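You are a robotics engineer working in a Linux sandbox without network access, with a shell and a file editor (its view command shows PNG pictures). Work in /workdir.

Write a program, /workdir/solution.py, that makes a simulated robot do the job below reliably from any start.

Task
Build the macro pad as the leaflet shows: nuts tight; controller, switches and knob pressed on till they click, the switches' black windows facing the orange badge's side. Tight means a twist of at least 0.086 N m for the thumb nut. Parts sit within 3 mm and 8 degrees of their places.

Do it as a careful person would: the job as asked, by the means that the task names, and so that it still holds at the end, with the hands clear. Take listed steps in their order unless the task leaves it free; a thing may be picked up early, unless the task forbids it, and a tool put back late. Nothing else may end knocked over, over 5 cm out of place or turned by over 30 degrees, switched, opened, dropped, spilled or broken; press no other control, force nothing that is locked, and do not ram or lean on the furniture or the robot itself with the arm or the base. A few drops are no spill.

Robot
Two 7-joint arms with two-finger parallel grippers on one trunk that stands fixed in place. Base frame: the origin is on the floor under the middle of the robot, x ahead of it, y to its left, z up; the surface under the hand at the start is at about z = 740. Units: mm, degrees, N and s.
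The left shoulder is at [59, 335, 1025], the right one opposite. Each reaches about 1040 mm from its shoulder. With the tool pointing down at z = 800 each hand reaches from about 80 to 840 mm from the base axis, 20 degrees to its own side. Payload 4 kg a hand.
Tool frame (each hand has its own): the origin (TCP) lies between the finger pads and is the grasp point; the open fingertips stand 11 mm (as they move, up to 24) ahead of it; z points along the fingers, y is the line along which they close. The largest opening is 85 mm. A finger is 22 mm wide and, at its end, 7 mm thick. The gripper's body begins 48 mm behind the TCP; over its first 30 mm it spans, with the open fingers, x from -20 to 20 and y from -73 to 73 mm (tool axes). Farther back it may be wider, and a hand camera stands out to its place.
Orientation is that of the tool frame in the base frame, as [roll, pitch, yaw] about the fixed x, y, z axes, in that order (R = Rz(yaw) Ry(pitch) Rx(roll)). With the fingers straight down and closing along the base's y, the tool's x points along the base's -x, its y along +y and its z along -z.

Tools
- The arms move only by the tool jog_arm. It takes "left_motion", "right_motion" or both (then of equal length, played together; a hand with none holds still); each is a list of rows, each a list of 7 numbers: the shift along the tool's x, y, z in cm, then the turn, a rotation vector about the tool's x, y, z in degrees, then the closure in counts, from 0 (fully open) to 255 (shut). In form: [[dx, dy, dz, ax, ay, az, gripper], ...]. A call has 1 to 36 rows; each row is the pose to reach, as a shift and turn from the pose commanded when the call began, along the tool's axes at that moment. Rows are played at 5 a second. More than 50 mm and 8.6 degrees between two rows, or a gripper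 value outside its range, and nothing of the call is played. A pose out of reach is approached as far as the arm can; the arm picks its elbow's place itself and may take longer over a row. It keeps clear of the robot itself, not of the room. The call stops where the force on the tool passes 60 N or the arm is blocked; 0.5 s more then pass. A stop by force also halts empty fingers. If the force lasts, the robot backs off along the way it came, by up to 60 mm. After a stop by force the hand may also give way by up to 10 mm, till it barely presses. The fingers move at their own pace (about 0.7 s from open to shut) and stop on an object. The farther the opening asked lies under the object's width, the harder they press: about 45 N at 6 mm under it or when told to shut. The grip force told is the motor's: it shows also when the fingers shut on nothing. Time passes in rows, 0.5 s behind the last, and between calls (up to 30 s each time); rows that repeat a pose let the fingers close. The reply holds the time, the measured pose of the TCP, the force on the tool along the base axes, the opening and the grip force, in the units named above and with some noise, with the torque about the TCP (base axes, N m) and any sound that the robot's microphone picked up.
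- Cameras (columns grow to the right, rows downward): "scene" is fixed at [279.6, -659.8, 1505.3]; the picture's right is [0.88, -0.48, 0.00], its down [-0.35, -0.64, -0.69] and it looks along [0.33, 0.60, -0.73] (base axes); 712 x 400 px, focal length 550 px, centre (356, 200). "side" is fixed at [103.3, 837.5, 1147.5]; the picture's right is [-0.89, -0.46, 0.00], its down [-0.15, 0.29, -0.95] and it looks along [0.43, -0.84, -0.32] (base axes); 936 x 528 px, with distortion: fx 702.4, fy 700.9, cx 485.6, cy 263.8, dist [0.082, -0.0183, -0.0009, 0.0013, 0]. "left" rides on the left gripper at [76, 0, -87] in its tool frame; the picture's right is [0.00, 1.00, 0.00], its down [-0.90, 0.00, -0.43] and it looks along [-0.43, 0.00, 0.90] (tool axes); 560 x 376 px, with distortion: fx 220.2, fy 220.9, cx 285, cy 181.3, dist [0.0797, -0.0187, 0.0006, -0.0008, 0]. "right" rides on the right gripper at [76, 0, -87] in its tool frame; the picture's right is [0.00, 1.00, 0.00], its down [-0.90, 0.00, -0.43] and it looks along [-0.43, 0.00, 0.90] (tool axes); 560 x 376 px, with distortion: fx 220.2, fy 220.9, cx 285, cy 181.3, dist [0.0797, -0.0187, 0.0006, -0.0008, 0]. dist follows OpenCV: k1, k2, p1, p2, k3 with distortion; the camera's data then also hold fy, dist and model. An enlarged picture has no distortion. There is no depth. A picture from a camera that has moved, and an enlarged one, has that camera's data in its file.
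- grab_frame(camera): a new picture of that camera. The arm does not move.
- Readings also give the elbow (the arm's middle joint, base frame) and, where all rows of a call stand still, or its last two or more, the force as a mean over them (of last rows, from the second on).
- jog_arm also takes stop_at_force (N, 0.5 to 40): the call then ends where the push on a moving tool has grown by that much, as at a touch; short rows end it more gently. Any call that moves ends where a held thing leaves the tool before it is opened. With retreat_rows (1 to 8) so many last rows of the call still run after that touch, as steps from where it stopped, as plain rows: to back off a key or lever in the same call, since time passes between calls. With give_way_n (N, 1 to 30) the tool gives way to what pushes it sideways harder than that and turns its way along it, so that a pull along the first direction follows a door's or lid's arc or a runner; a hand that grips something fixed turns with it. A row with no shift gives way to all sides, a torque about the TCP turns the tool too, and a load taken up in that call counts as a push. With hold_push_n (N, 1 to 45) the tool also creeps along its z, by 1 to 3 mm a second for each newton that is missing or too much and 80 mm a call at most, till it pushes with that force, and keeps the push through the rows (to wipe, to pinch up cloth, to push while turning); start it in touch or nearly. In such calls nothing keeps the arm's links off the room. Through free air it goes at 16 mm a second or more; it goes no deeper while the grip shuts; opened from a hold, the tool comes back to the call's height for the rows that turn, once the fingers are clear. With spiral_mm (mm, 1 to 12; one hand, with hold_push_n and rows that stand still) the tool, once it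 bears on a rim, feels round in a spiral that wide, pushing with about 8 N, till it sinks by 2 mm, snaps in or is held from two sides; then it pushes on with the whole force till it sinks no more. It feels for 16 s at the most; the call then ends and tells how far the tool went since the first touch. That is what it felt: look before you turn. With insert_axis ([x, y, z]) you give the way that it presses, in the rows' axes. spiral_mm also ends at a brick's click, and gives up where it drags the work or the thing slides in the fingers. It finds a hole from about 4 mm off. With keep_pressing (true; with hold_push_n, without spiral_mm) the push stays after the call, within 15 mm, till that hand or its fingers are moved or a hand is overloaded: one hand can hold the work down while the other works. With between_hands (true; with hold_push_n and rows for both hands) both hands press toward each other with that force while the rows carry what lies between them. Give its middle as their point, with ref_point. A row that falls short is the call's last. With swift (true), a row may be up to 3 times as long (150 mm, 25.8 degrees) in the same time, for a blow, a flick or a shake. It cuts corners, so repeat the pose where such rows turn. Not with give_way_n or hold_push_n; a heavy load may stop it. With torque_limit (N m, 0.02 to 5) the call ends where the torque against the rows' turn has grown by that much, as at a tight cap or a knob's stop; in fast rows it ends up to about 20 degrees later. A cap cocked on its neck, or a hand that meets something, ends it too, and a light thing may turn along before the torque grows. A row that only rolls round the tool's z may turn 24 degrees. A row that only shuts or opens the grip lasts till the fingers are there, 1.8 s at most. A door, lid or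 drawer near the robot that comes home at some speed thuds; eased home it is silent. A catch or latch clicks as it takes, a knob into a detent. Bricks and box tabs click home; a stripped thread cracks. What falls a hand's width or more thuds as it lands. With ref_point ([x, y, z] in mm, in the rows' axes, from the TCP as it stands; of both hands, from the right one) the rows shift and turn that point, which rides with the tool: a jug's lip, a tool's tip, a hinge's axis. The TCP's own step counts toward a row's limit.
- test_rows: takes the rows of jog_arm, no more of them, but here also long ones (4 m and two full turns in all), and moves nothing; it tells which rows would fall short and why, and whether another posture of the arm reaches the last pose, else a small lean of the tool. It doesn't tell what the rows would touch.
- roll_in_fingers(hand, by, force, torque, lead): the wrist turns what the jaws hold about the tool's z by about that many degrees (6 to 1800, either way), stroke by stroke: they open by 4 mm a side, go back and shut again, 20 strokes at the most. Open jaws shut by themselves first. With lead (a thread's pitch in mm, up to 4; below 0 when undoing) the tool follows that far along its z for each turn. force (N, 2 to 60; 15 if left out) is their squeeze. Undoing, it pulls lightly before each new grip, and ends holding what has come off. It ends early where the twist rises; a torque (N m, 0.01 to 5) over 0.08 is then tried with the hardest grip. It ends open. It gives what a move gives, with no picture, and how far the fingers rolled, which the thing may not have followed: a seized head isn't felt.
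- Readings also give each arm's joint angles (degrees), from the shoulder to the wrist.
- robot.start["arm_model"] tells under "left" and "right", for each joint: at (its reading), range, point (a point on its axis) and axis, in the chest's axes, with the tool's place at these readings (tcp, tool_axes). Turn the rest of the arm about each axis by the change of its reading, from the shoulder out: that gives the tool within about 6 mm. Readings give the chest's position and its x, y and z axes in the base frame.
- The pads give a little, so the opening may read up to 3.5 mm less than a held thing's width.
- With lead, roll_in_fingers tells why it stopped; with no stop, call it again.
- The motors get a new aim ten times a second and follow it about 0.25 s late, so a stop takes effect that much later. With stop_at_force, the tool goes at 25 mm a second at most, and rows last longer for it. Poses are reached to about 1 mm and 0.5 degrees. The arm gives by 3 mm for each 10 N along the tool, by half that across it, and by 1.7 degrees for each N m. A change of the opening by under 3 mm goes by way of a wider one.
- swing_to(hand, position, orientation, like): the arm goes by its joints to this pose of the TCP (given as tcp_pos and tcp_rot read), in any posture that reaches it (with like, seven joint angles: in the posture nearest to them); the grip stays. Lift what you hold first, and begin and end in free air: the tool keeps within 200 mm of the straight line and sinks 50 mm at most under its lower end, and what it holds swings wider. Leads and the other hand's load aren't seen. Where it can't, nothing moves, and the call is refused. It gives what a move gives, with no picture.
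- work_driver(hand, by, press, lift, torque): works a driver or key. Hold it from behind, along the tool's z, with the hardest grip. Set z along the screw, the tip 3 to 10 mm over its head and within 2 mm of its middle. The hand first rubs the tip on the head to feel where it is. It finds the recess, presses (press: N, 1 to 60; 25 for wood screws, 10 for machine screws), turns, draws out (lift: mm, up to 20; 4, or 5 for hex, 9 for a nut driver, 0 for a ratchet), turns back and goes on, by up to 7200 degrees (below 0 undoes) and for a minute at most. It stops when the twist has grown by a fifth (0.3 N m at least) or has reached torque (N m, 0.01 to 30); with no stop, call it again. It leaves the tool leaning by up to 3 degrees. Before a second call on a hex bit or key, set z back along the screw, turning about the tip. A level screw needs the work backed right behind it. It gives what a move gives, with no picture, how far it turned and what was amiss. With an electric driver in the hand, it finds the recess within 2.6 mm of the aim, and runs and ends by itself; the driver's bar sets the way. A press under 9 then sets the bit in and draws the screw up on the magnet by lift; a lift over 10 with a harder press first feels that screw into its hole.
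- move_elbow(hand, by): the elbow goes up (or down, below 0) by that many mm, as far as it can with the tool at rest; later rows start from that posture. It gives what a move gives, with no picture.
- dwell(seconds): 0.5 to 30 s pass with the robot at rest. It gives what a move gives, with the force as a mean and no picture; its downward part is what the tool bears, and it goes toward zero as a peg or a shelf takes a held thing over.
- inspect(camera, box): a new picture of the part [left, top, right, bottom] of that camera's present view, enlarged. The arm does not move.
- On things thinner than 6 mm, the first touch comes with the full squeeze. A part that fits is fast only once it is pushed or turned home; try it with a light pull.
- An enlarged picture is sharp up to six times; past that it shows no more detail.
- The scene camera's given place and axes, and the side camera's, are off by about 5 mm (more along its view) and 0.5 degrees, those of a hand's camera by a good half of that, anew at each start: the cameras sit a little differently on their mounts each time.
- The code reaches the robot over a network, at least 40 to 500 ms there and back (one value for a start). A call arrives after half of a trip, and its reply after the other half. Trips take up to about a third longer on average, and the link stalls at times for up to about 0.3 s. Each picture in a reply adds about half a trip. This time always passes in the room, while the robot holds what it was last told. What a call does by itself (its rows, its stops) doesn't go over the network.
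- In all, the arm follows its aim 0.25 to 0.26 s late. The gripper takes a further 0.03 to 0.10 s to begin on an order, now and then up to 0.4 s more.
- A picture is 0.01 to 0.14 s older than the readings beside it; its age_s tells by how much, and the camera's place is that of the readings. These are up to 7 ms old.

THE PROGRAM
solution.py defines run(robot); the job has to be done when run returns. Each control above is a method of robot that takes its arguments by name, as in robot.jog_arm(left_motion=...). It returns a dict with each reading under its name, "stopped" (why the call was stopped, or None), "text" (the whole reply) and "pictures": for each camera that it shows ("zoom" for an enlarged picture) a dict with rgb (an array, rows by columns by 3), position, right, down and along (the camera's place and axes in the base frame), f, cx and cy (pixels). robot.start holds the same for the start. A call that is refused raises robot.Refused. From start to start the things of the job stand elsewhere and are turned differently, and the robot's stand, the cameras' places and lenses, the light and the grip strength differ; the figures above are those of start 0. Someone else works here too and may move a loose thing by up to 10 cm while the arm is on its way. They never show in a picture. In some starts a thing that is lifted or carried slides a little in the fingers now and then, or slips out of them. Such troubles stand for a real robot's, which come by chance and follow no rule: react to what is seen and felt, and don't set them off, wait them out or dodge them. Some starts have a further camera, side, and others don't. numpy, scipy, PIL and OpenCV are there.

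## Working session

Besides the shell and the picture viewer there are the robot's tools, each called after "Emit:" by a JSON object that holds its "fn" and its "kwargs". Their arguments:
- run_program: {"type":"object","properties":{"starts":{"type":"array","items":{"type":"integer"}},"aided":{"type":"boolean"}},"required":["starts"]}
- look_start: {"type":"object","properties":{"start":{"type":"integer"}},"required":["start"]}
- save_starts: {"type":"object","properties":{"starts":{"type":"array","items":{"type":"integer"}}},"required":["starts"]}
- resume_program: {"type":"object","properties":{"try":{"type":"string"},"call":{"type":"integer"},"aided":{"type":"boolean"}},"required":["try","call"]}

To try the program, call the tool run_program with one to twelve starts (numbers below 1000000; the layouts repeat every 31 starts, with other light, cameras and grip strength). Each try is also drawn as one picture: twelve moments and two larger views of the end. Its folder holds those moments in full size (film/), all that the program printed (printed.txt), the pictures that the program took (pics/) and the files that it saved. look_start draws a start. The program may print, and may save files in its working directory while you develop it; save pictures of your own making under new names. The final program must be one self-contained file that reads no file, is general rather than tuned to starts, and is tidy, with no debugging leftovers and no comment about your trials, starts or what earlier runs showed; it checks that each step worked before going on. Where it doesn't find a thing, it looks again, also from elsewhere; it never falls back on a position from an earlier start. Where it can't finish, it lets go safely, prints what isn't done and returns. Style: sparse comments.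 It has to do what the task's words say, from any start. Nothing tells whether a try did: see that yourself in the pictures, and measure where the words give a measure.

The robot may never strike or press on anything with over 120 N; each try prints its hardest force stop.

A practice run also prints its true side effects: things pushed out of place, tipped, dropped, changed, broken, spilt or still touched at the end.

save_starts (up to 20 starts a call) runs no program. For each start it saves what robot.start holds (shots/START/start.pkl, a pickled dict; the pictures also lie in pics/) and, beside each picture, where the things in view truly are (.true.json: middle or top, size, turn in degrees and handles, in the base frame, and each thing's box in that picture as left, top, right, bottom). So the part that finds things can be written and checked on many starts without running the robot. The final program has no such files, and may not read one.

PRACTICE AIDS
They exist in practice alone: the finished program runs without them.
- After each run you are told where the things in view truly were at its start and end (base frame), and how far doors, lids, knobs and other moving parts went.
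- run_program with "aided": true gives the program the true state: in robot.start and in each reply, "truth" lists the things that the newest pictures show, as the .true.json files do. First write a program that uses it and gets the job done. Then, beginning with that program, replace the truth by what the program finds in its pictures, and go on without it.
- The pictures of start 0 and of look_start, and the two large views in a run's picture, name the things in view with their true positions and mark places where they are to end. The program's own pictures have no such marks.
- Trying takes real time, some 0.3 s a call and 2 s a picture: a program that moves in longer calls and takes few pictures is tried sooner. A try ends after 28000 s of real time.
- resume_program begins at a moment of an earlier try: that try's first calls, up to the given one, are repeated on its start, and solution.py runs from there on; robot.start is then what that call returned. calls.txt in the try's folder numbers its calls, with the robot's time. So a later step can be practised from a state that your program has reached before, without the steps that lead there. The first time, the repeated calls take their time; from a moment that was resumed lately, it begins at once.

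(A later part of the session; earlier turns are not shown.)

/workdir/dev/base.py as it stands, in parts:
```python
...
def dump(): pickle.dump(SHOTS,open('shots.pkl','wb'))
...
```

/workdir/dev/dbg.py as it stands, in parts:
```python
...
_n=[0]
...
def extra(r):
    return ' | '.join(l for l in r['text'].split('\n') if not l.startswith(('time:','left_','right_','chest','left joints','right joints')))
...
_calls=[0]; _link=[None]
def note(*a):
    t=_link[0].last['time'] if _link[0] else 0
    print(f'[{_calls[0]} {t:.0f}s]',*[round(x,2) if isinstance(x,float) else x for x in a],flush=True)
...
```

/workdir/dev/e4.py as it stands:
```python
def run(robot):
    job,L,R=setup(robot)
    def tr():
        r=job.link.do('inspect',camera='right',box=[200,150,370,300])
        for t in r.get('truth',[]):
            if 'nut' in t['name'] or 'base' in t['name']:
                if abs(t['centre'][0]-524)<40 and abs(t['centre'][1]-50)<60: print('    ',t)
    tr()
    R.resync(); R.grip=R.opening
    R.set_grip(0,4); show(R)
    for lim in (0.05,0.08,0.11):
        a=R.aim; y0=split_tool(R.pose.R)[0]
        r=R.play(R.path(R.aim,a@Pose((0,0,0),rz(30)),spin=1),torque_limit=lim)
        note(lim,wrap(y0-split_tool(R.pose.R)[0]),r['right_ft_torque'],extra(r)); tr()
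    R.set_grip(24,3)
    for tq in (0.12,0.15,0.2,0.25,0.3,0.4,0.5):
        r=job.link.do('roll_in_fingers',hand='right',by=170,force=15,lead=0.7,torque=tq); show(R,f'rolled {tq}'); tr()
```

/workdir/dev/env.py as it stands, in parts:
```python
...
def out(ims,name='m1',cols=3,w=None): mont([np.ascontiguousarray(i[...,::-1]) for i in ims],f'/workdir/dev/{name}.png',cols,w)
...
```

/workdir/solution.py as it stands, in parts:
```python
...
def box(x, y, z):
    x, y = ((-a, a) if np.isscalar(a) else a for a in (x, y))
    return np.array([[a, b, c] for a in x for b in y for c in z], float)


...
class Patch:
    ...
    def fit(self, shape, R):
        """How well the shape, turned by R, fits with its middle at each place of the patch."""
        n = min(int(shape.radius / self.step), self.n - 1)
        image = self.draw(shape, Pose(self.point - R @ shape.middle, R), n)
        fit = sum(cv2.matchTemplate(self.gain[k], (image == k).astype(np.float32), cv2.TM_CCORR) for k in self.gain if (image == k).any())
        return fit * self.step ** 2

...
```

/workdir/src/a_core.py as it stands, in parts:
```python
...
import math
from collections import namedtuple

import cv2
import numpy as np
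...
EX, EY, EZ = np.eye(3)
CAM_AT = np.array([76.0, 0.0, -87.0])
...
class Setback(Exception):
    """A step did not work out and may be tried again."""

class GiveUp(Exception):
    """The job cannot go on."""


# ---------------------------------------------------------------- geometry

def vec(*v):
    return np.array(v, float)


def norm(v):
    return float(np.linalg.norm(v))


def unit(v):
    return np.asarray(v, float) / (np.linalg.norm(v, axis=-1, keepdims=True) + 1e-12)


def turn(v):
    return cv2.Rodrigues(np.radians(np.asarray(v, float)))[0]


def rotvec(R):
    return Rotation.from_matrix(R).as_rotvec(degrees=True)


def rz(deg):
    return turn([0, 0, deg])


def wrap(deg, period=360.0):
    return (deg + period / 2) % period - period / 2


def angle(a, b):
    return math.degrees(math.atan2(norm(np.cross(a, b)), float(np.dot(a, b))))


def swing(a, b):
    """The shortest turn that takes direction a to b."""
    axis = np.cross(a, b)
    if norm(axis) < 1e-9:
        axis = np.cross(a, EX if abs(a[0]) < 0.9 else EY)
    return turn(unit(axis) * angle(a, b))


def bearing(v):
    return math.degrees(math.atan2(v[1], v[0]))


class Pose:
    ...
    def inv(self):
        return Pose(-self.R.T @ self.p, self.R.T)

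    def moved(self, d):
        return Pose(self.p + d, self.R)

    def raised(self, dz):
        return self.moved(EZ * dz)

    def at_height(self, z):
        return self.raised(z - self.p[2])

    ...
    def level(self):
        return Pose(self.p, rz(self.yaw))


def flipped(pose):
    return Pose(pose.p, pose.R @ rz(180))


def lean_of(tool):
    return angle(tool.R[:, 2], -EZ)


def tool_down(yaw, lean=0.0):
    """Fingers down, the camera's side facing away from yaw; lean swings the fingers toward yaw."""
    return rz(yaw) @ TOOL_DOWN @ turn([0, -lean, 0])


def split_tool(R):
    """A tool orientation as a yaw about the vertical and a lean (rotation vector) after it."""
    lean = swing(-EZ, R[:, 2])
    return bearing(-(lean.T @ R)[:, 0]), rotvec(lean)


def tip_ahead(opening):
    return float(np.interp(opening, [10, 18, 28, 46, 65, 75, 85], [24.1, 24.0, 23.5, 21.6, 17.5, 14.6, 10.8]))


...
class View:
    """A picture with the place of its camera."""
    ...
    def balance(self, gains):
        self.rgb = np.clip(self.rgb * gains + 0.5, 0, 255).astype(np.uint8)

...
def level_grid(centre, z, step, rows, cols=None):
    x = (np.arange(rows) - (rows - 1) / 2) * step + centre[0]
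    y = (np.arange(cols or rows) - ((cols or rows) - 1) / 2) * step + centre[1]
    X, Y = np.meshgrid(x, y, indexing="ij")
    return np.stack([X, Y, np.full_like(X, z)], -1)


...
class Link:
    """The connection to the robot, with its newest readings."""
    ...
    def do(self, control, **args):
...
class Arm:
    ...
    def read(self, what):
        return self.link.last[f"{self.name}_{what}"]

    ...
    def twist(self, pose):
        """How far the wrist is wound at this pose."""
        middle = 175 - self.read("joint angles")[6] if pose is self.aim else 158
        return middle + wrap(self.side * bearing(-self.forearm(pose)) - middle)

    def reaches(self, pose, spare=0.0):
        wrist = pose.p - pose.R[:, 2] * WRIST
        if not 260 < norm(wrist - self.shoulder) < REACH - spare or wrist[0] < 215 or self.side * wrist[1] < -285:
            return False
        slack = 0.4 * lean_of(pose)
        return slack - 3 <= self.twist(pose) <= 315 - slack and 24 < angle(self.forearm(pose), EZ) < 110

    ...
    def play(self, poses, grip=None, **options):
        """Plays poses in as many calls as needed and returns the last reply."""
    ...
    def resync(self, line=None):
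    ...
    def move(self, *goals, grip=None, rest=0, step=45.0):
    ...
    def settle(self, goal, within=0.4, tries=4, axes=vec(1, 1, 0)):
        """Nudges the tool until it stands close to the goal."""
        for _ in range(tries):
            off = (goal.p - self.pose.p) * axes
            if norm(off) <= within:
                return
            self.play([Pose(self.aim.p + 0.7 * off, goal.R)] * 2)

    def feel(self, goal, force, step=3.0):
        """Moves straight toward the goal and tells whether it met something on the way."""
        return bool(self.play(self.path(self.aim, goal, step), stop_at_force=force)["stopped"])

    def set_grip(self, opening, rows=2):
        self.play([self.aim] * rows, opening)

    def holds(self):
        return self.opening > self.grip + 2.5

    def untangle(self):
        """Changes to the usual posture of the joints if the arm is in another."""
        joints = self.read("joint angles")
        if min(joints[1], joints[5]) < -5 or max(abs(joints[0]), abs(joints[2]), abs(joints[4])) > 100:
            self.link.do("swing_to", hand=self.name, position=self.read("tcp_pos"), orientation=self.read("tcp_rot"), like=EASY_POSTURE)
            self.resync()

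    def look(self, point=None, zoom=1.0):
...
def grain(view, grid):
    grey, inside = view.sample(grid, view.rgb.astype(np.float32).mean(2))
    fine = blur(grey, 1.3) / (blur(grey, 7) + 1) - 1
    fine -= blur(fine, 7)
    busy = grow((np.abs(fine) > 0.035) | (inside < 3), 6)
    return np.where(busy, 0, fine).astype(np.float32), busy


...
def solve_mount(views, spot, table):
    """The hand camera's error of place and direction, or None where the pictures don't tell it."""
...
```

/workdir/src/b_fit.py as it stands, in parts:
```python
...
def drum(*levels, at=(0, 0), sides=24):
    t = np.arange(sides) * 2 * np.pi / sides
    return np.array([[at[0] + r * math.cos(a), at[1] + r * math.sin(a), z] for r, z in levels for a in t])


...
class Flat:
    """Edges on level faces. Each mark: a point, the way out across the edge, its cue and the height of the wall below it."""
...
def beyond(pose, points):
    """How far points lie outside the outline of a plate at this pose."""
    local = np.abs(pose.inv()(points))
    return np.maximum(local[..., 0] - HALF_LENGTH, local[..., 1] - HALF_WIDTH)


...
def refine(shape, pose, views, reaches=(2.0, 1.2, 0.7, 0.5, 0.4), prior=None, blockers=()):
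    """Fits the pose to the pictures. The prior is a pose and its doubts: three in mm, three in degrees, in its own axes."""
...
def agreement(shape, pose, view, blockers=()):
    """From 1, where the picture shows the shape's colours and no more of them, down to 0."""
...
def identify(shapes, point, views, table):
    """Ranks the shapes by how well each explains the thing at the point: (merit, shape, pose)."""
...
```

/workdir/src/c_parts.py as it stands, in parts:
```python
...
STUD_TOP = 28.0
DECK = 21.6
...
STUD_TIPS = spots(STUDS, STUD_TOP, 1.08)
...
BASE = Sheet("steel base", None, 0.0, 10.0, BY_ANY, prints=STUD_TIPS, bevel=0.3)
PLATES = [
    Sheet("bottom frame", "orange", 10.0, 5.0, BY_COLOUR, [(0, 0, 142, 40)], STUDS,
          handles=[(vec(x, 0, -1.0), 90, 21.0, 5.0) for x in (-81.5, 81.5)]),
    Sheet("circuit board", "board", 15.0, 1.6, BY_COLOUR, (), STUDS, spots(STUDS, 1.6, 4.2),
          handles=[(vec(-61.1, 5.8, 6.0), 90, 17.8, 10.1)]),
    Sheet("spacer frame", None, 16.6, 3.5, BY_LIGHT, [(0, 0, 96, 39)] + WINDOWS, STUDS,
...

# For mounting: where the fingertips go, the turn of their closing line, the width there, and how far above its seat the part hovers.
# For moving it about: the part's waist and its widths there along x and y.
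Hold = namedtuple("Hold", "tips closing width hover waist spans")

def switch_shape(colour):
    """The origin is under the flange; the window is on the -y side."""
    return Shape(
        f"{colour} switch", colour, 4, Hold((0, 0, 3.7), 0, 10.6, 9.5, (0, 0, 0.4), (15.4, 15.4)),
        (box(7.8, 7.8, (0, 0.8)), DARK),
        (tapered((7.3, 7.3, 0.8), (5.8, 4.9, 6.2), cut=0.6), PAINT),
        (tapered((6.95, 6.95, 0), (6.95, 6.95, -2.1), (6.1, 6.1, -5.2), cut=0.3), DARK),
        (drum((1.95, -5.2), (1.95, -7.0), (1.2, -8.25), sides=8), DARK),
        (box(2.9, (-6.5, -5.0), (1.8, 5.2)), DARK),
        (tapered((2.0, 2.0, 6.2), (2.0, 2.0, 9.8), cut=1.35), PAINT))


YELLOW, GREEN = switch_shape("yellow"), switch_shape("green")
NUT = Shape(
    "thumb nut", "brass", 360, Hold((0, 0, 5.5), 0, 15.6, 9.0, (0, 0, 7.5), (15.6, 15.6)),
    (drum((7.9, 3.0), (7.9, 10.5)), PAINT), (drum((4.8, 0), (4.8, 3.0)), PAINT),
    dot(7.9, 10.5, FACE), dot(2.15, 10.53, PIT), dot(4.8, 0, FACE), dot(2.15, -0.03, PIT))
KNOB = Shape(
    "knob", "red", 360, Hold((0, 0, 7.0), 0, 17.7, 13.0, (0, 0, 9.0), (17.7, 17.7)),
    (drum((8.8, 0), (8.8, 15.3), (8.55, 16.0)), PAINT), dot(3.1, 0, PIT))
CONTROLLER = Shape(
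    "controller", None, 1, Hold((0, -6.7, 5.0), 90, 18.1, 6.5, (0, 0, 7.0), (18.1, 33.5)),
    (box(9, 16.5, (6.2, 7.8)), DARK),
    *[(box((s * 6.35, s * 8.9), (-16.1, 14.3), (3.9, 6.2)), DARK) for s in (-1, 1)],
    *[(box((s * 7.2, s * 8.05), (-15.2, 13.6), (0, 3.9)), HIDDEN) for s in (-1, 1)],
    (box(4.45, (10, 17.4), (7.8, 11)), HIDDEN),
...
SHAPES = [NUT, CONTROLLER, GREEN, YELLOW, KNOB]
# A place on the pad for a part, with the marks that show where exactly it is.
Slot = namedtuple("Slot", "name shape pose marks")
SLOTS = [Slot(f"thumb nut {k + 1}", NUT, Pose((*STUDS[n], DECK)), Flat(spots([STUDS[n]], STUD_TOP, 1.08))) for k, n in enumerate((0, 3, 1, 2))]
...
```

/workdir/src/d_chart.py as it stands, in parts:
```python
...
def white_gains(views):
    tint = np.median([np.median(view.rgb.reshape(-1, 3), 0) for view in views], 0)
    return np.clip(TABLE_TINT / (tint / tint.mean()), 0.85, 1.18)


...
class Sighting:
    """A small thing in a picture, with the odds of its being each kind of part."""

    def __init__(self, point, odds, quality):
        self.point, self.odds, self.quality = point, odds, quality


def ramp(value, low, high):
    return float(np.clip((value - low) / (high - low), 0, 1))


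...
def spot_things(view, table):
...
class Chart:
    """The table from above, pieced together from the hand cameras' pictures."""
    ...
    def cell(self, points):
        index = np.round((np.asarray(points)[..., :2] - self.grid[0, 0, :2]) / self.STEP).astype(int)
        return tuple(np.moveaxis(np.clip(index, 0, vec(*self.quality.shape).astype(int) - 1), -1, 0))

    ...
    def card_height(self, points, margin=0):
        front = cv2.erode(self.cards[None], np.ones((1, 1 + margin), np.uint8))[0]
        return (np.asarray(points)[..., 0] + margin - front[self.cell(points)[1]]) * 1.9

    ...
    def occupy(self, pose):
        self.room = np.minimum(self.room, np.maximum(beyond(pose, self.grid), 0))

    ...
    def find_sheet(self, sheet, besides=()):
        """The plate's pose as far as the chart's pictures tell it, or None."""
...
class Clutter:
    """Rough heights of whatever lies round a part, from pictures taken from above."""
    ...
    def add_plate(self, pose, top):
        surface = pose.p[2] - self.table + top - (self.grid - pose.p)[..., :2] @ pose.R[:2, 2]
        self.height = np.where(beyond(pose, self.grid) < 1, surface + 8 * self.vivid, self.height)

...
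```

```bash
cd /workdir; cat > src/e_grips.py <<'E'


# ---------------------------------------------------------------- ways to take hold

# A final grip is one from which the part can be mounted; point is the part's own point between the fingers.
Grip = namedtuple("Grip", "cost tool point width final")
LEAN_RANGE = (-52, 38)
SPARE_OPENING = 8.5


def finger_points(opening):
    tip = tip_ahead(opening)
    return np.array([(x, s * (opening / 2 + y), tip - back) for back in (0, 6, 14) for y in (1, 4, 7.5)
                     for x in (-11, -5.5, 0, 5.5, 11) for s in (-1, 1)])


def body_points(opening):
    return np.vstack([box(19, opening / 2 + 31, (tip_ahead(opening) - 42, -55)), box(37, 37, (-85,)), box((70, 99), 15, (-85,)),
                      box((-58, -40), 30, (-85, -130)), box((60, 85), 45, (-145, -175)), drum((55, -190), (65, -300), sides=8)])


def reach_down(R, point, width, floor):
    """The tool's pose with its fingertips at the point, held back to clear the floor, and by how much."""
    lowest = point[2] - 11 * abs(R[2, 0]) - (width / 2 + 7) * abs(R[2, 1])
    back = max(floor - lowest, 0) / max(-R[2, 2], 0.2)
    return Pose(point - R[:, 2] * (tip_ahead(width) + back), R), back


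def righting_lean(up):
    """The lean of the tool that brings a direction, given in its axes, nearest to straight up; and the tilt that is left."""
    wanted = bearing((-up[2], -up[0]))
    lean = min(LEAN_RANGE + (float(np.clip(wanted, *LEAN_RANGE)),), key=lambda lean: abs(wrap(wanted - lean)))
    return lean, abs(wrap(wanted - lean))


def final_grips(shape, pose, floor):
    hold = shape.hold
    for way in range(0, 360, 15 if shape.round else 180) if pose.tilt < 42 else ():
        tool, back = reach_down(pose.R @ tool_down(hold.closing + way), pose(hold.tips), hold.width, floor + 0.5)
        if back < 0.8:
            yield Grip(0.0, tool, vec(*hold.tips), hold.width, True)


def moving_grips(shape, pose, floor):
    """Grips across a level axis, about which the part can be turned upright."""
    hold, up = shape.hold, pose.R[:, 2]
    if not shape.round:
        axes = zip(pose.R.T, hold.spans)
    elif 12 < pose.tilt < 168:
        axes = [(unit(np.cross(up, EZ)), hold.width)]
    else:
        axes = [(rz(yaw)[0], hold.width) for yaw in range(0, 180, 30)]
    for (axis, width), sign, pitch, roll in product(axes, (1, -1), (-52, -42, -30, -20, -12, 0, 12, 20, 30, 38), (0, 9, -9, 18, -18)):
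        y = sign * axis
        z = unit(y * y[2] - EZ)
        R = np.c_[np.cross(y, z), y, z] @ turn([roll, -pitch, 0])
        left = righting_lean(up @ R)[1]
        for bite in (2.5, -1.0) if pose.tilt < 12 else (2.5,):
            tool, back = reach_down(R, pose(hold.waist) + R[:, 2] * bite, width, floor + 1)
            if back < bite + 2.5:
                cost = 30 + 0.4 * abs(roll) + 0.04 * abs(pitch) + back - bite + np.interp(left, (0, 15, 40, 90, 180), (0, 4, 30, 40, 80))
                yield Grip(cost, tool, vec(*hold.waist), width, False)


def sheet_grips(sheet, pose, floor):
    for (tips, closing, width, top), way, pitch, roll in product(sheet.handles, (0, 180), (0, 6, -6, 12, -12, 18, -18, 25, -25), (0, 4, -4, 8, -8)):
        R = pose.R @ tool_down(closing + way) @ turn([roll, pitch, 0])
        deeper = width / 2 * abs(math.sin(math.radians(roll)))
        tool, back = reach_down(R, pose(tips) + R[:, 2] * deeper, width, floor - 0.8)
        bite = top - tips[2] - back
        if bite + 11 * abs(math.sin(math.radians(pitch))) > 1.3:
            cost = abs(tips[0]) * (0.012 * sheet.thick + 0.06) + 0.25 * abs(pitch) + 1.5 * abs(roll) + 5 * max(2 - bite, 0)
            if sheet is not BASE and not closing and not roll and abs(pitch) < 7 and abs(tips[0]) < 50:
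                yield Grip(cost, tool, tips, width, True)
            yield Grip(cost + 30, tool, tips, width, False)


def squeezed(held, point, is_round):
    """A part's pose in the tool once the fingers have centred it and turned it flat to their pads."""
    if is_round:
        axis = unit(EY - held.R[:, 2] * held.R[1, 2])
    else:
        k = np.abs(held.R[1]).argmax()
        axis = held.R[:, k] * np.sign(held.R[1, k])
    R = swing(axis, EY) @ held.R
    return Pose(held(point) * vec(1, 0, 1) - R @ point, R)
E
git mv 2>/dev/null; rm src/e_hands.py src/f_job.py; cat > src/f_hands.py <<'E'


# ---------------------------------------------------------------- moving about the table

class Hands:
    """Both arms over the table: only one is out at a time."""

    def __init__(self, robot):
        self.link = Link(robot)
        self.arms = [Arm(self.link, "left"), Arm(self.link, "right")]
        self.table = 740.0
        self.out = set(self.arms)
        self.chart = self.pad = None
        self.missed = []

    def park(self, arm):
        self.go(arm, Pose(arm.shoulder + vec(300, 110 * arm.side, 0), tool_down(20 * arm.side)).at_height(self.table + 190))
        self.out.discard(arm)

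    def clear_of_cards(self, arm, pose, opening):
        points = [finger_points(opening)[:30], body_points(opening)] + ([arm.held(arm.load.corners)] if arm.load else [])
        points = pose(np.vstack(points))
        return self.chart is None or bool((self.chart.card_height(points, 8) < np.maximum(points[:, 2] - self.table, 0)).all())

    def allows(self, arm, pose, opening=85.0):
        if not (arm.reaches(pose) and arm.reaches(self.over(pose))):
            return False
        body = pose(body_points(opening))
        least = 18 if self.pad is None else np.where(beyond(self.pad, body) < 25, 44, 18)
        return bool((body[:, 2] > self.table + least).all()) and self.clear_of_cards(arm, pose, opening)

    def over(self, pose):
        return pose.at_height(max(pose.p[2], self.table + 88))

    def effort(self, arm, pose, start=None):
        """About how many seconds the way there takes."""
        start = start or arm.aim
        return max(norm(pose.p - start.p) / 45, abs(arm.twist(pose) - arm.twist(start)) / 8) / 5

    def go(self, arm, goal, grip=None, rest=0):
        """Goes up, across and down; round the cards where they are in the way."""
        way = [goal]
        if norm((goal.p - arm.aim.p)[:2]) > 8 or norm(rotvec(goal.R @ arm.aim.R.T)) > 10:
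            begin, end = self.over(arm.aim), self.over(goal)
            way = [begin, end, goal]
            if not all(self.clear_of_cards(arm, q, arm.grip) for q in arm.path(begin, end)[:-1]):
                way[1:1] = [q.moved(EX * min(0, 620 - q.p[0])) for q in (begin, end)]
            way = [q for q, before in zip(way, [arm.aim] + way) if norm(q.p - before.p) > 1.5 or norm(q.R - before.R) > 0.02]
        arm.move(*way[:-1], goal, grip=grip, rest=rest)

    def travel(self, arm, goal, grip=None, rest=0):
        for other in self.out - {arm}:
            self.park(other)
        self.out = {arm}
        self.go(arm, goal, grip, rest)

    def cheapest(self, arm, options, opening=85.0):
        """The allowed pose with the least cost among (cost, pose) pairs, or None."""
        return next((pose for _, pose in sorted(options, key=lambda option: option[0]) if self.allows(arm, pose, opening)), None)

    def peek(self, arm, point, zoom, unlike=None, turned=0):
        """A close picture of the point: from above, or else from another angle than a given picture."""
        options = []
        for by, lean, x in product(range(0, 360, 20), (0, 10, 20, 32), (76, 50, 25, 0, -25)):
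            R = tool_down(split_tool(arm.aim.R)[0] + by, lean)
            pose = Pose(point - R @ vec(x, 0, 78 + lean), R)
            sight = point - pose(CAM_AT)
            miss = angle(sight, -EZ)
            if unlike:
                miss = abs(angle(sight, point - unlike.pos) - 32) + max(miss - 42, 0)
            options.append((miss / 6 + abs(wrap(by - turned)) / 40 + lean / 20, pose))
        pose = self.cheapest(arm, options)
        if pose is None:
            raise Setback(f"the {arm.name} camera cannot get a view of {point.round()}")
        self.travel(arm, pose, 85, rest=2)
        return arm.look(point, zoom)

    def handiest(self, *points):
        """The arm that gets to these points most easily."""
        def strain(arm):
            far = max(norm((point - arm.shoulder)[:2]) for point in points)
            return max(far, 640) - 25 * (self.out == {arm}) - 0.05 * arm.side * points[0][1]
        return min(self.arms, key=strain)

    def survey(self):
        """Both hands sweep the table with their cameras."""
        for arm in self.arms:
            if arm.aim.p[2] < self.table + 150 or arm.side * arm.aim.p[1] < 100:
                self.park(arm)
            arm.untangle()
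        self.out = set(self.arms)
        rows, views = ((400, 0), (590, 0), (715, 18)), []
        for (x, lean), ys in [(row, (340, -110)) for row in rows] + [(row, (110, -340)) for row in rows[::-1]]:
            goals = [Pose((x, y, self.table + 210), tool_down(0, lean)) for y in ys]
            paths = [arm.path(arm.aim, goal) for arm, goal in zip(self.arms, goals)]
            n = max(map(len, paths)) + 2
            reply = self.link.do("jog_arm", **{f"{arm.name}_motion": arm.rows((path + path[-1:] * n)[:n], [85] * n)
                                               for arm, path in zip(self.arms, paths)})
            for arm, goal in zip(self.arms, goals):
                arm.aim, arm.grip = goal, 85.0
                if reply["stopped"] or "short by" in reply["text"]:
                    arm.resync()
                views.append(arm.look(None, 1.77))
        for arm in self.arms if self.chart is None else ():
            own = [view for view in views if view.hand == arm.name]
            arm.white = white_gains(own)
            for view in own:
                view.balance(arm.white)
        self.chart = Chart(self.table, views)

    def bare_spot(self, near, room, arms, avoid=(), span=np.zeros(3)):
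        """The spot nearest to a point with that much bare table round it (and round a line of that half span), and its cost."""
        grid = self.chart.grid[::3, ::3]
        lack = 0
        for points in (grid + span * t for t in ((-1, -0.5, 0, 0.5, 1) if span.any() else (0,))):
            lack += np.maximum(room - self.chart.room[self.chart.cell(points)], 0) + np.maximum(370 - points[..., 0], 0)
            for arm in arms:
                lack += np.maximum(np.abs(np.linalg.norm((points - arm.shoulder)[..., :2], axis=-1) - 510) - 130, 0)
            for point, distance in avoid:
                lack += np.maximum(distance - np.linalg.norm((points - point)[..., :2], axis=-1), 0)
        cost = np.linalg.norm((grid - near)[..., :2], axis=-1) + 40 * lack
        return vec(*grid[np.unravel_index(cost.argmin(), cost.shape)][:2], self.table), float(cost.min())

    def calibrate(self, arm):
        """Touches the table at a bare spot, then works out how the camera sits from the table's grain."""
        avoid = [(tool.p, 70) for tool in self.missed]
        spot = self.bare_spot(vec(440, 100 * arm.side, 0), 60, [arm], avoid)[0]
        ahead = bearing(spot - arm.shoulder)
        start = Pose(spot + EZ * 50, tool_down(ahead + arm.side * 10))
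        self.missed.append(start)
        self.travel(arm, start, grip=0)
        if not arm.feel(start.raised(-45), 3, 4) or abs(arm.pose.p[2] - tip_ahead(0) - self.table) > 3 * len(self.missed):
            raise Setback("the table is not where it should be")
        self.table = arm.pose.p[2] - tip_ahead(0)
        spot = vec(*spot[:2], self.table)
        arm.move(arm.aim.raised(50))
        views = []
        for yaw, lean, at in [(10, 0, (0, 0, 70)), (10, 0, (85, 35, 70)), (10, 18, (10, 0, 85)),
                              (100, 0, (30, -35, 70)), (190, 0, (0, 0, 70)), (190, 0, (80, 0, 120))]:
            R = tool_down(ahead + arm.side * yaw, lean)
            arm.move(Pose(spot - R @ at, R), grip=85, rest=2)
            views.append(arm.look(spot, 2))
        mount = solve_mount(views, spot, self.table)
        note("table", self.table, "mount", mount)
        if mount is None:
            raise Setback("the table's grain did not show the camera's place")
        arm.mount, self.missed = mount, []
        for view in self.chart.views:
            if view.hand == arm.name:
                view.mount(mount)
        self.chart = Chart(self.table, self.chart.views)

    def choose(self, arm, grips, clutter, onward):
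        """The grip that costs least, counting crowding, earlier misses and the way on from a final grip."""
        best, least = None, math.inf
        for grip in sorted(grips, key=lambda grip: grip.cost):
            opening = grip.width + SPARE_OPENING
            if grip.cost >= least:
                break
            if not self.allows(arm, grip.tool, opening):
                continue
            misses = sum(norm(tool.p - grip.tool.p) < 7 and abs(tool.R[:, 1] @ grip.tool.R[:, 1]) > 0.95 for tool in self.missed)
            cost = grip.cost + self.effort(arm, grip.tool) + 20 * misses + 80 * clutter.cost(grip.tool(finger_points(opening)))
            if grip.final and cost < least:
                cost += onward(grip)
            if cost < least:
                best, least = grip, cost
        if best is None:
            raise Setback(f"the {arm.name} hand has no way to take hold")
        note("grip", arm.name, "final" if best.final else "moving", "cost", float(best.cost), float(least), "lean", lean_of(best.tool), "at", best.point, "crowd", clutter.cost(best.tool(finger_points(best.width + SPARE_OPENING))))
        return best

    def take(self, arm, thing, pose, grip):
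        tool, opening = grip.tool, grip.width + SPARE_OPENING
        back = unit(EZ - tool.R[:, 1] * tool.R[2, 1])
        self.missed.append(tool)
        self.travel(arm, tool.moved(back * 27), opening, rest=1)
        met = arm.feel(tool, 4, 4.5)
        short = float((arm.pose.p - tool.p) @ back)
        if short < 2.5:
            if grip.final and not met:
                arm.settle(tool, 0.8, 2, abs(tool.R[:, 0]) * vec(1, 1, 0))
            arm.set_grip(max(grip.width - 10, 0), 3)
        note("took", met, short, "opening", arm.opening, "force", arm.read("grip_force"), "off", tool.inv()(arm.pose.p))
        if short >= 2.5 or abs(arm.opening - grip.width) > (1.6 if grip.final and grip.width < 20 else 3.5):
            arm.set_grip(opening)
            arm.move(arm.aim.moved(back * 27))
            raise Setback(f"the fingers did not get the {thing.name}")
        arm.load, arm.held = thing, arm.pose.inv() @ pose
        if grip.final or thing in SHAPES:
            arm.held = squeezed(arm.held, grip.point, thing in (NUT, KNOB))
        arm.move(arm.aim.moved(back * 14), step=7)
        if not arm.holds():
            raise Setback(f"the {thing.name} slipped out of the fingers")
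        self.missed.pop()

    def let_go(self, arm, by=SPARE_OPENING):
        arm.load = None
        arm.set_grip(min(arm.opening + by, 85), 2)
        arm.move(arm.aim.moved(unit(EZ - arm.aim.R[:, 1] * arm.aim.R[2, 1]) * 16), step=8)

    def set_down(self, arm, tool, above):
        self.travel(arm, tool.raised(above))
        arm.feel(tool.raised(-6), 2.5, 4.5)
        note("set down", float(arm.pose.p[2] - tool.p[2]), "lean", lean_of(tool), "opening", arm.opening)
        self.let_go(arm)
E
cat > src/g_job.py <<'E'


# ---------------------------------------------------------------- the stack of plates

class Stacker(Hands):
    def __init__(self, robot):
        super().__init__(robot)
        self.stack, self.mounted = [], []
        self.loose = {}

    def blockers(self):
        return [(self.pad @ slot.pose, slot.shape.solids) for slot in self.mounted]

    def locate(self, sheet):
        """Where the chart shows a plate that is not yet on the stack."""
        if sheet not in self.loose:
            others = [self.locate(plate) for plate in PLATES] if sheet is BASE else [self.pad]
            self.loose[sheet] = self.chart.find_sheet(sheet, [pose for pose in others if pose])
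        return self.loose[sheet]

    def view_ends(self, arm, sheet, pose):
        ends = sorted((pose((x, 0, sheet.thick)) for x in (-52, 52)), key=lambda p: norm(p - arm.aim.p))
        return [self.peek(arm, end, 2.6) for end in ends]

    def measure(self, arm, sheet, guess):
        """The pose of a plate from a rough guess, and the pictures that showed it."""
        if guess is None:
            raise Setback(f"the {sheet.name} is not in sight")
        views = self.view_ends(arm, sheet, guess)
        if sheet is BASE:
            starts, doubt = [guess.level().at_height(self.table)], (9, 9, 0.3, 0.2, 0.2, 9)
        else:
            starts, doubt = [guess] + [guess.level().at_height(self.table + z) for z in (0, 7, 13, 24)], (9, 9, 5, 6, 6, 9)
        pose = max((refine(sheet, start, views, (6, 4, 2.5, 1.5, 0.8, 0.5), (start, doubt)) for start in starts), key=lambda fit: fit[1])[0]
        fits = [refine(sheet, start, views, (1.5, 0.8, 0.5), (start, doubt)) for start in (pose, flipped(pose))]
        pose, score = max(fits, key=lambda fit: fit[1])
        note(sheet.name, pose, "scores", [round(fit[1], 2) for fit in fits], "from guess", pose.p - guess.p)
        if score < 0.4:
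            raise Setback(f"the {sheet.name} is not where it was seen")
        return pose, views

    def take_sheet(self, arm, sheet, pose, views, onward=lambda grip: math.inf):
        clutter = Clutter(views, pose(sheet.corners), self.table, 115)
        for other, at in self.loose.items():
            if at and other is not sheet:
                clutter.add_plate(at, other.thick)
        if self.pad:
            clutter.add_plate(self.pad, self.stack[-1].seat + self.stack[-1].thick)
        grip = self.choose(arm, sheet_grips(sheet, pose, self.table), clutter, onward)
        self.take(arm, sheet, pose, grip)
        self.loose.pop(sheet, None)
        return grip

    def put_sheet_aside(self, arm):
        sheet, now = arm.load, arm.pose @ arm.held
        near = vec(470, 0, 0) if sheet is BASE else self.pad.p + EY * 120 * arm.side
        arms = self.arms if sheet is BASE else {arm, self.handiest(self.pad.p)}
        options = []
        for by in range(-90, 91, 15):
            R = rz(now.yaw + by)
            spot, cost = self.bare_spot(near, 52 if sheet is BASE else 46, arms, span=R[:, 0] * 72)
            options.append((cost + abs(by), Pose(spot, R) @ arm.held.inv()))
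        tool = self.cheapest(arm, options, arm.opening)
        if tool is None:
            raise Setback(f"there is no room for the {sheet.name}")
        self.set_down(arm, tool, 45)
        self.loose[sheet] = tool @ arm.held
        self.chart.occupy(self.loose[sheet])

    def cover_of(self, arm, sheet, pose):
        """Another plate that lies over this one, with its pose and pictures."""
        points = pose(level_grid((0, 0), sheet.thick / 2, 4, 47, 15).reshape(-1, 3))
        for other in PLATES:
            guess = None if other is sheet or other in self.stack else self.locate(other)
            if guess and beyond(guess, points).min() < 5:
                try:
                    at, views = self.measure(arm, other, guess)
                except Setback:
                    continue
                self.loose[other] = at
                shared = points[beyond(at, points) < 1.5]
                if len(shared) and at.inv()(shared)[:, 2].mean() < other.thick / 2:
                    return other, at, views
        return None

    def uncover(self, sheet, *also):
        """Measures a loose plate, after moving aside any that lies over it."""
        for _ in PLATES:
            guess = self.locate(sheet)
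            arm = self.handiest(guess.p, *also) if guess else None
            pose, views = self.measure(arm, sheet, guess)
            self.loose[sheet] = pose
            cover = self.cover_of(arm, sheet, pose)
            if not cover:
                return arm, pose, views
            self.take_sheet(arm, *cover)
            self.put_sheet_aside(arm)
        raise Setback(f"the {sheet.name} stays covered")

    def place_base(self):
        """Finds the base, and brings it nearer if either hand could not work on it."""
        for _ in range(3):
            arm = self.handiest(self.locate(BASE).p) if self.locate(BASE) else None
            pose, views = self.measure(arm, BASE, self.locate(BASE))
            ends = pose([(-70, 0, 0), (70, 0, 0)])
            if all(norm((end - hand.shoulder)[:2]) < 706 for end in ends for hand in self.arms) and ends[:, 0].min() > 315:
                self.pad, self.stack = pose.level().at_height(self.table), [BASE]
                del self.loose[BASE]
                return
            self.take_sheet(arm, BASE, pose, views)
            self.put_sheet_aside(arm)
        raise Setback("the base is still out of reach")

    def follow_pad(self, views, sheet, pose):
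        """Takes the pad's pose from that of its top plate and from the studs' tips."""
        pad = pose.level().at_height(self.table)
        if sheet is not BASE and not self.mounted:
            pad = refine(Flat(STUD_TIPS), pad, views, (0.9, 0.6), (pad, (0.4, 0.4, 0.05, 0.02, 0.02, 0.3)))[0].level()
        self.pad = pad.at_height(self.table)

    def find_pad(self):
        """Measures the pad anew, and returns the pictures."""
        top = self.stack[-1]
        arm, guess = self.handiest(self.pad.p), self.pad.raised(top.seat)
        views = self.view_ends(arm, top, guess)
        pose, score = refine(top, guess, views, (3, 2, 1.2, 0.7, 0.5), (guess, (3, 3, 0.2, 0.1, 0.1, 2)), self.blockers())
        note("pad", guess.inv() @ pose, score)
        if score < 0.3:
            pose, views = self.measure(arm, top, self.chart.find_sheet(top))
        self.follow_pad(views, top, pose)
        return views

    def beside_pad(self, arm, tool):
        options = [self.over(tool).moved(self.pad.R[:, 1] * y) for y in (-78, 78)]
        return self.cheapest(arm, [(self.effort(arm, q) - min(self.chart.room[self.chart.cell(q.p)], 40) / 20, q) for q in options], arm.opening)

    def lower_plate(self, arm, sheet):
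        """Brings the held plate onto the studs and tells whether it went on."""
        for _ in range(4):
            seat = self.pad.raised(sheet.seat)
            stage = self.beside_pad(arm, seat @ arm.held.inv())
            if stage is None:
                return False
            self.travel(arm, stage, rest=2)
            guess = arm.pose @ arm.held
            view = arm.look(arm.pose((35, 0, 18)), 1.5)
            starts = [guess @ Pose((x, 0, 0), turn([0, pitch, 0])) for x, pitch in ((0, 0), (0, 6), (0, -6), (5, 0), (-5, 0))]
            pose, score = max((refine(sheet, start, [view], (3, 2, 1.2, 0.7, 0.5), (start, (4, 1, 2, 1, 4, 1.5))) for start in starts), key=lambda fit: fit[1])
            top, below = self.stack[-1], self.pad.raised(self.stack[-1].seat)
            seen, clear = refine(top, below, [view], (3, 1.5, 0.8), (below, (3, 3, 0.2, 0.1, 0.1, 2)), [(pose, sheet.solids)])
            note("held", guess.inv() @ pose, score, "pad", below.inv() @ seen, clear)
            if score < 0.35:
                return False
            arm.held = arm.pose.inv() @ pose
            tool = seat @ arm.held.inv()
            if not self.allows(arm, tool, arm.opening) or lean_of(tool) > 14:
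                return False
            hover = tool.raised(STUD_TOP + 3 - sheet.seat)
            self.travel(arm, hover.raised(8))
            arm.move(hover, step=4)
            self.align(arm, hover)
            met = arm.feel(tool.raised(2.5), 4, 2.5)
            note("lowered", met, seat.inv() @ arm.pose @ arm.held)
            if (arm.pose @ arm.held).p[2] - self.table < STUD_TOP - 3:
                self.let_go(arm)
                return True
            arm.move(hover.raised(6), step=5)
        return False

    @staticmethod
    def align(arm, goal):
        """Nudges the tool until the holes at both ends of its plate are over the studs."""
        for _ in range(5):
            off, spin = (goal.p - arm.pose.p) * vec(1, 1, 0), rotvec(goal.R @ arm.pose.R.T)
            if norm(off) + abs(spin[2]) * 1.43 <= 0.55:
                return
            arm.play([Pose(arm.aim.p + 0.7 * off, turn(0.7 * spin) @ arm.aim.R)] * 2)

    def press_at(self, arm, point, force):
        """Presses down with shut fingers; returns the height at which they stopped, and whether something clicked."""
        tool = self.cheapest(arm, [(self.effort(arm, q), q) for way in (90, -90)
                                   for q in [Pose(point + EZ * tip_ahead(0), tool_down(self.pad.yaw + way))]], 0)
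        if tool is None:
            raise Setback("the place to press is out of reach")
        self.travel(arm, tool.raised(22), grip=0)
        arm.move(tool.raised(8), step=5)
        arm.feel(tool.raised(-10), force, 2.5)
        result = arm.pose.p[2] - tool.p[2], "snap" in self.link.last["text"]
        arm.move(arm.aim.raised(20))
        return result

    def check_plate(self, arm, sheet):
        seat = self.pad.raised(sheet.seat)
        for _ in range(3):
            views = self.view_ends(arm, sheet, seat)
            starts = [seat @ Pose((0, 0, z), turn([0, pitch, 0])) for z, pitch in ((0, 0), (4, 0), (4, 3), (4, -3))]
            pose, score = max((refine(sheet, start, views, (2, 1.2, 0.7, 0.5), (start, (2, 2, 3, 3, 3, 2))) for start in starts), key=lambda fit: fit[1])
            ends = np.array([(-80, 0, sheet.thick), (80, 0, sheet.thick)])
            off = pose(ends) - seat(ends)
            note("laid", seat.inv() @ pose, score, "ends", off[:, 2])
            if score < 0.35 or np.abs(off[:, :2]).max() > 2.5:
                break
            if off[:, 2].max() < 1.6:
                self.stack.append(sheet)
                self.follow_pad(views, sheet, pose)
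                return
            self.press_at(arm, pose(ends)[off[:, 2].argmax()], 6)
        raise Setback(f"the {sheet.name} does not lie flat on the stack")

    def lay_plate(self, sheet):
        for _ in range(4):
            arm, pose, views = self.uncover(sheet, self.pad.p)

            def onward(grip):
                tool = self.pad.raised(sheet.seat) @ pose.inv() @ grip.tool
                return self.effort(arm, tool, grip.tool) if self.allows(arm, tool, grip.width) and self.beside_pad(arm, tool) else math.inf

            if self.take_sheet(arm, sheet, pose, views, onward).final and self.lower_plate(arm, sheet):
                return self.check_plate(arm, sheet)
            self.put_sheet_aside(arm)
        raise Setback(f"the {sheet.name} did not go onto the studs")


# ---------------------------------------------------------------- the small parts

class Builder(Stacker):
    def __init__(self, robot):
        super().__init__(robot)
        self.doubted = []

    def examine(self, arm, sighting, wanted, visits):
        """Looks closely at a sighting: the merit, shape and pose of what lies there, and the picture from above."""
        point, odds = sighting.point, sighting.odds
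        above = self.peek(arm, point, 3.2, turned=90 * bool(visits))
        seen = min(spot_things(above, point[2] - 10), key=lambda s: norm(s.point - point), default=None)
        if seen and norm(seen.point - point) < sighting.leeway:
            point, odds = seen.point, seen.odds
        aslant = self.peek(arm, point, 3.6, unlike=above)
        rivals = sorted((shape for shape in odds if shape is not wanted and odds[shape] > 0.2), key=lambda shape: -odds[shape])
        ranked = identify([wanted] + rivals[:2], point, [above, aslant], self.table)
        note("examined", point, [(round(m, 2), s.name) for m, s, _ in ranked], ranked[0][2], "views", above.n)
        score, shape, pose = max(ranked, key=lambda rank: rank[0] + 0.03 * (rank[1] is wanted))
        if pose.tilt < 5:
            pose = Pose(pose(shape.middle) - pose.level().R @ shape.middle, pose.level().R)
        gap = pose(shape.corners)[:, 2].min() - self.table
        return score, shape, pose.raised(-gap) if gap < 1.5 else pose, above

    def find_part(self, slot):
        wanted, place = slot.shape, (self.pad @ slot.pose).p

        def promise(sighting):
            return sighting.odds.get(wanted, 0) * (1 - norm(sighting.point - place) / 3000)

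        while True:
            sighting = max(self.chart.sightings, key=promise, default=None)
            if sighting is None or promise(sighting) < 0.03:
                raise Setback(f"no {wanted.name} is in sight")
            arm = self.handiest(sighting.point, place)
            visits = sum(norm(point - sighting.point) < 15 for point in self.doubted)
            self.doubted.append(sighting.point)
            odds, sighting.odds[wanted] = sighting.odds[wanted], 0
            score, shape, pose, above = self.examine(arm, sighting, wanted, visits)
            if any(norm((self.pad @ done.pose).p - pose.p) < 3 for done in self.mounted):
                sighting.odds = {}
            elif score < max(0.78 - 0.06 * visits, 0.62):
                sighting.odds[wanted] = min(odds, 1) * 0.5 * ramp(score, 0.45, 0.8) * (shape is wanted)
            elif shape is wanted:
                self.doubted.pop()
                self.chart.sightings.remove(sighting)
                return arm, pose, above
            else:
                sighting.odds = {shape: 1.0}

    def mounting_turn(self, arm, slot, held):
        """The tool's orientation in which the held part goes into its slot."""
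        target = self.pad @ slot.pose
        if slot.shape is NUT:
            return tool_down(bearing(target.p - arm.shoulder) + arm.side * 150)
        if slot.shape is KNOB:
            ways = [Pose(target.p + EZ * 30, tool_down(target.yaw + way)) for way in (0, 180)]
            return min(ways, key=lambda tool: abs(arm.twist(tool) - 140)).R
        return target.R @ held.R.T.round()

    def stage(self, arm, R, point):
        """A pose from which the camera sees the point from above and the held part against bare table."""
        options = []
        for x, y in product((76, 56, 36, 10, -15), (0, 20, -20, 38, -38, 56, -56)):
            pose = self.over(Pose(point - R @ vec(x, y, 0), R))
            behind = pose((-40, 0, 88))
            crowd = max(18 - beyond(self.pad, behind), 0) + max(16 - self.chart.room[self.chart.cell(behind)], 0) / 10
            options.append((math.hypot(76 - x, y) / 25 + crowd, pose))
        return self.cheapest(arm, options, 20)

    def check_held(self, arm):
        """Corrects the held part's pose by a picture, and tells whether it still sits as it was taken."""
        shape, guess = arm.load, arm.pose @ arm.held
        view = arm.look(guess(shape.middle), 4.5)
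        pose, score = refine(shape, guess, [view], (2.5, 1.5, 1.0, 0.6, 0.4), (guess, (1.5, 1.5, 0.3, 3, 3, 0.1 if shape.round else 2)))
        held = arm.pose.inv() @ pose
        shift, tilt = held(shape.hold.tips) - arm.held(shape.hold.tips), angle(held.R[:, 2], -EZ)
        note("held", shift, "tilt", tilt, "score", score, "agree", agreement(shape, pose, view), "view", view.n)
        arm.held = held
        return arm.holds() and norm(shift) < 1.6 and tilt < 7 and score > 0.3

    def find_slot(self, arm, slot):
        view = arm.look((self.pad @ slot.pose).p, 2.8)
        top = self.pad.raised(PLATES[-1].seat)
        pose, score = refine(PLATES[-1], top, [view], (2.5, 1.5, 0.8, 0.5), (top, (2, 2, 0.1, 0.1, 0.1, 1)), self.blockers())
        note("slot", slot.name, top.inv() @ pose, score, "view", view.n)
        if score < 0.3:
            raise Setback("the pad is not where it was")
        self.pad = pad = pose.level().at_height(self.table)
        if slot.marks:
            pad, score = refine(slot.marks, pad, [view], (0.8, 0.5), (pad, (0.4, 0.4, 0.05, 0.02, 0.02, 0.02)))
            note("marks", self.pad.inv()(pad.p), score)
        return pad @ slot.pose

    def mount(self, arm, slot):
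        """Brings the held part into its slot and tells whether it is fast there."""
        hold = slot.shape.hold
        for attempt in range(3):
            stage = self.stage(arm, self.mounting_turn(arm, slot, arm.held), (self.pad @ slot.pose).p)
            if stage is None:
                return False
            self.travel(arm, stage, rest=2)
            if not self.check_held(arm):
                return False
            target = self.find_slot(arm, slot)
            R = self.mounting_turn(arm, slot, arm.held)
            tool = Pose(target.p - R @ arm.held.p, R)
            self.travel(arm, tool.raised(hold.hover + 7))
            for search in (False, attempt > 0):
                arm.move(tool.raised(hold.hover), step=3.5)
                arm.settle(tool)
                if self.screw_on(arm, tool, target, search) if slot.shape is NUT else self.press_on(arm, tool, target, search):
                    return True
                arm.move(arm.aim.raised(3), step=3)
        return False

    def feel_for_hole(self, arm, force):
        arm.play([arm.aim] * 2, hold_push_n=force, spiral_mm=2.5)
        note("spiral", extra(self.link.last))

    def press_on(self, arm, tool, target, search):
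        shape = arm.load
        for force in (8, 16, 28):
            arm.feel(tool.raised(-8), force, 2)
            note("pressed", force, tool.inv()(arm.pose.p) * vec(1, 1, -1), arm.force)
            if search and force == 8 and arm.pose.p[2] - tool.p[2] > shape.hold.rim:
                self.feel_for_hole(arm, 10)
            clicked, height = "snap" in self.link.last["text"], arm.pose.p[2] - tool.p[2]
            if clicked or height > shape.hold.rim:
                break
        if not clicked and height > 2.5:
            return False
        self.let_go(arm, 3.2)
        if not clicked:
            height, clicked = self.press_at(arm, target((0, 0, shape.hold.top)), 30)
            note("pressed with the fingertips", float(height), clicked)
            if not clicked and abs(height) > 1:
                raise Setback(f"the {shape.name} did not click home")
        return True

    def screw_on(self, arm, tool, target, search):
        met = arm.feel(tool.raised(1), 3, 1.5)
        note("nut at", met, tool.inv()(arm.pose.p) * vec(1, 1, -1))
        if search and arm.pose.p[2] - tool.p[2] > NUT.hold.rim:
            self.feel_for_hole(arm, 6)
        if not met or arm.pose.p[2] - tool.p[2] > NUT.hold.rim:
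            return False
        arm.load, rolled, tight = None, 0.0, False
        while not tight and rolled < 3400:
            reply = self.link.do("roll_in_fingers", hand=arm.name, by=1800, force=15, lead=0.7, torque=0.2)
            arm.resync()
            arm.grip = arm.opening
            rolled += max(abs(reply["fingers rolled"]), 300)
            tight = "torque asked" in reply["text"] and rolled > 1200
            note("rolled", rolled, tool.inv()(arm.pose.p) * vec(1, 1, -1), extra(reply))
            arm.move(Pose((*tool.p[:2], arm.aim.p[2]), arm.aim.R))
        arm.move(arm.aim.raised(25))
        arm.move(Pose(arm.aim.p, tool.R))
        height = self.press_at(arm, target((0, 0, NUT.hold.top)), 3)[0]
        note("nut top", float(height))
        if not tight or abs(height) > 1.2:
            raise Setback("the thumb nut did not come tight")
        return True

    def put_part_aside(self, arm, arms):
        """Sets the held part down on bare table, as upright as the wrist can."""
        shape, held = arm.load, arm.held
        lean = righting_lean(held.R[:, 2])[0]
        avoid = [(s.point, 48) for s in self.chart.sightings] + [(self.pad((x, 0, 0)), 100) for x in (-60, 0, 60)]
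        spot = self.bare_spot((arm.aim.p + self.pad.p) / 2, 45, arms, avoid)[0]
        options = []
        for yaw in range(0, 360, 15):
            R = tool_down(yaw, lean)
            tool = Pose(spot - R @ held(shape.middle), R)
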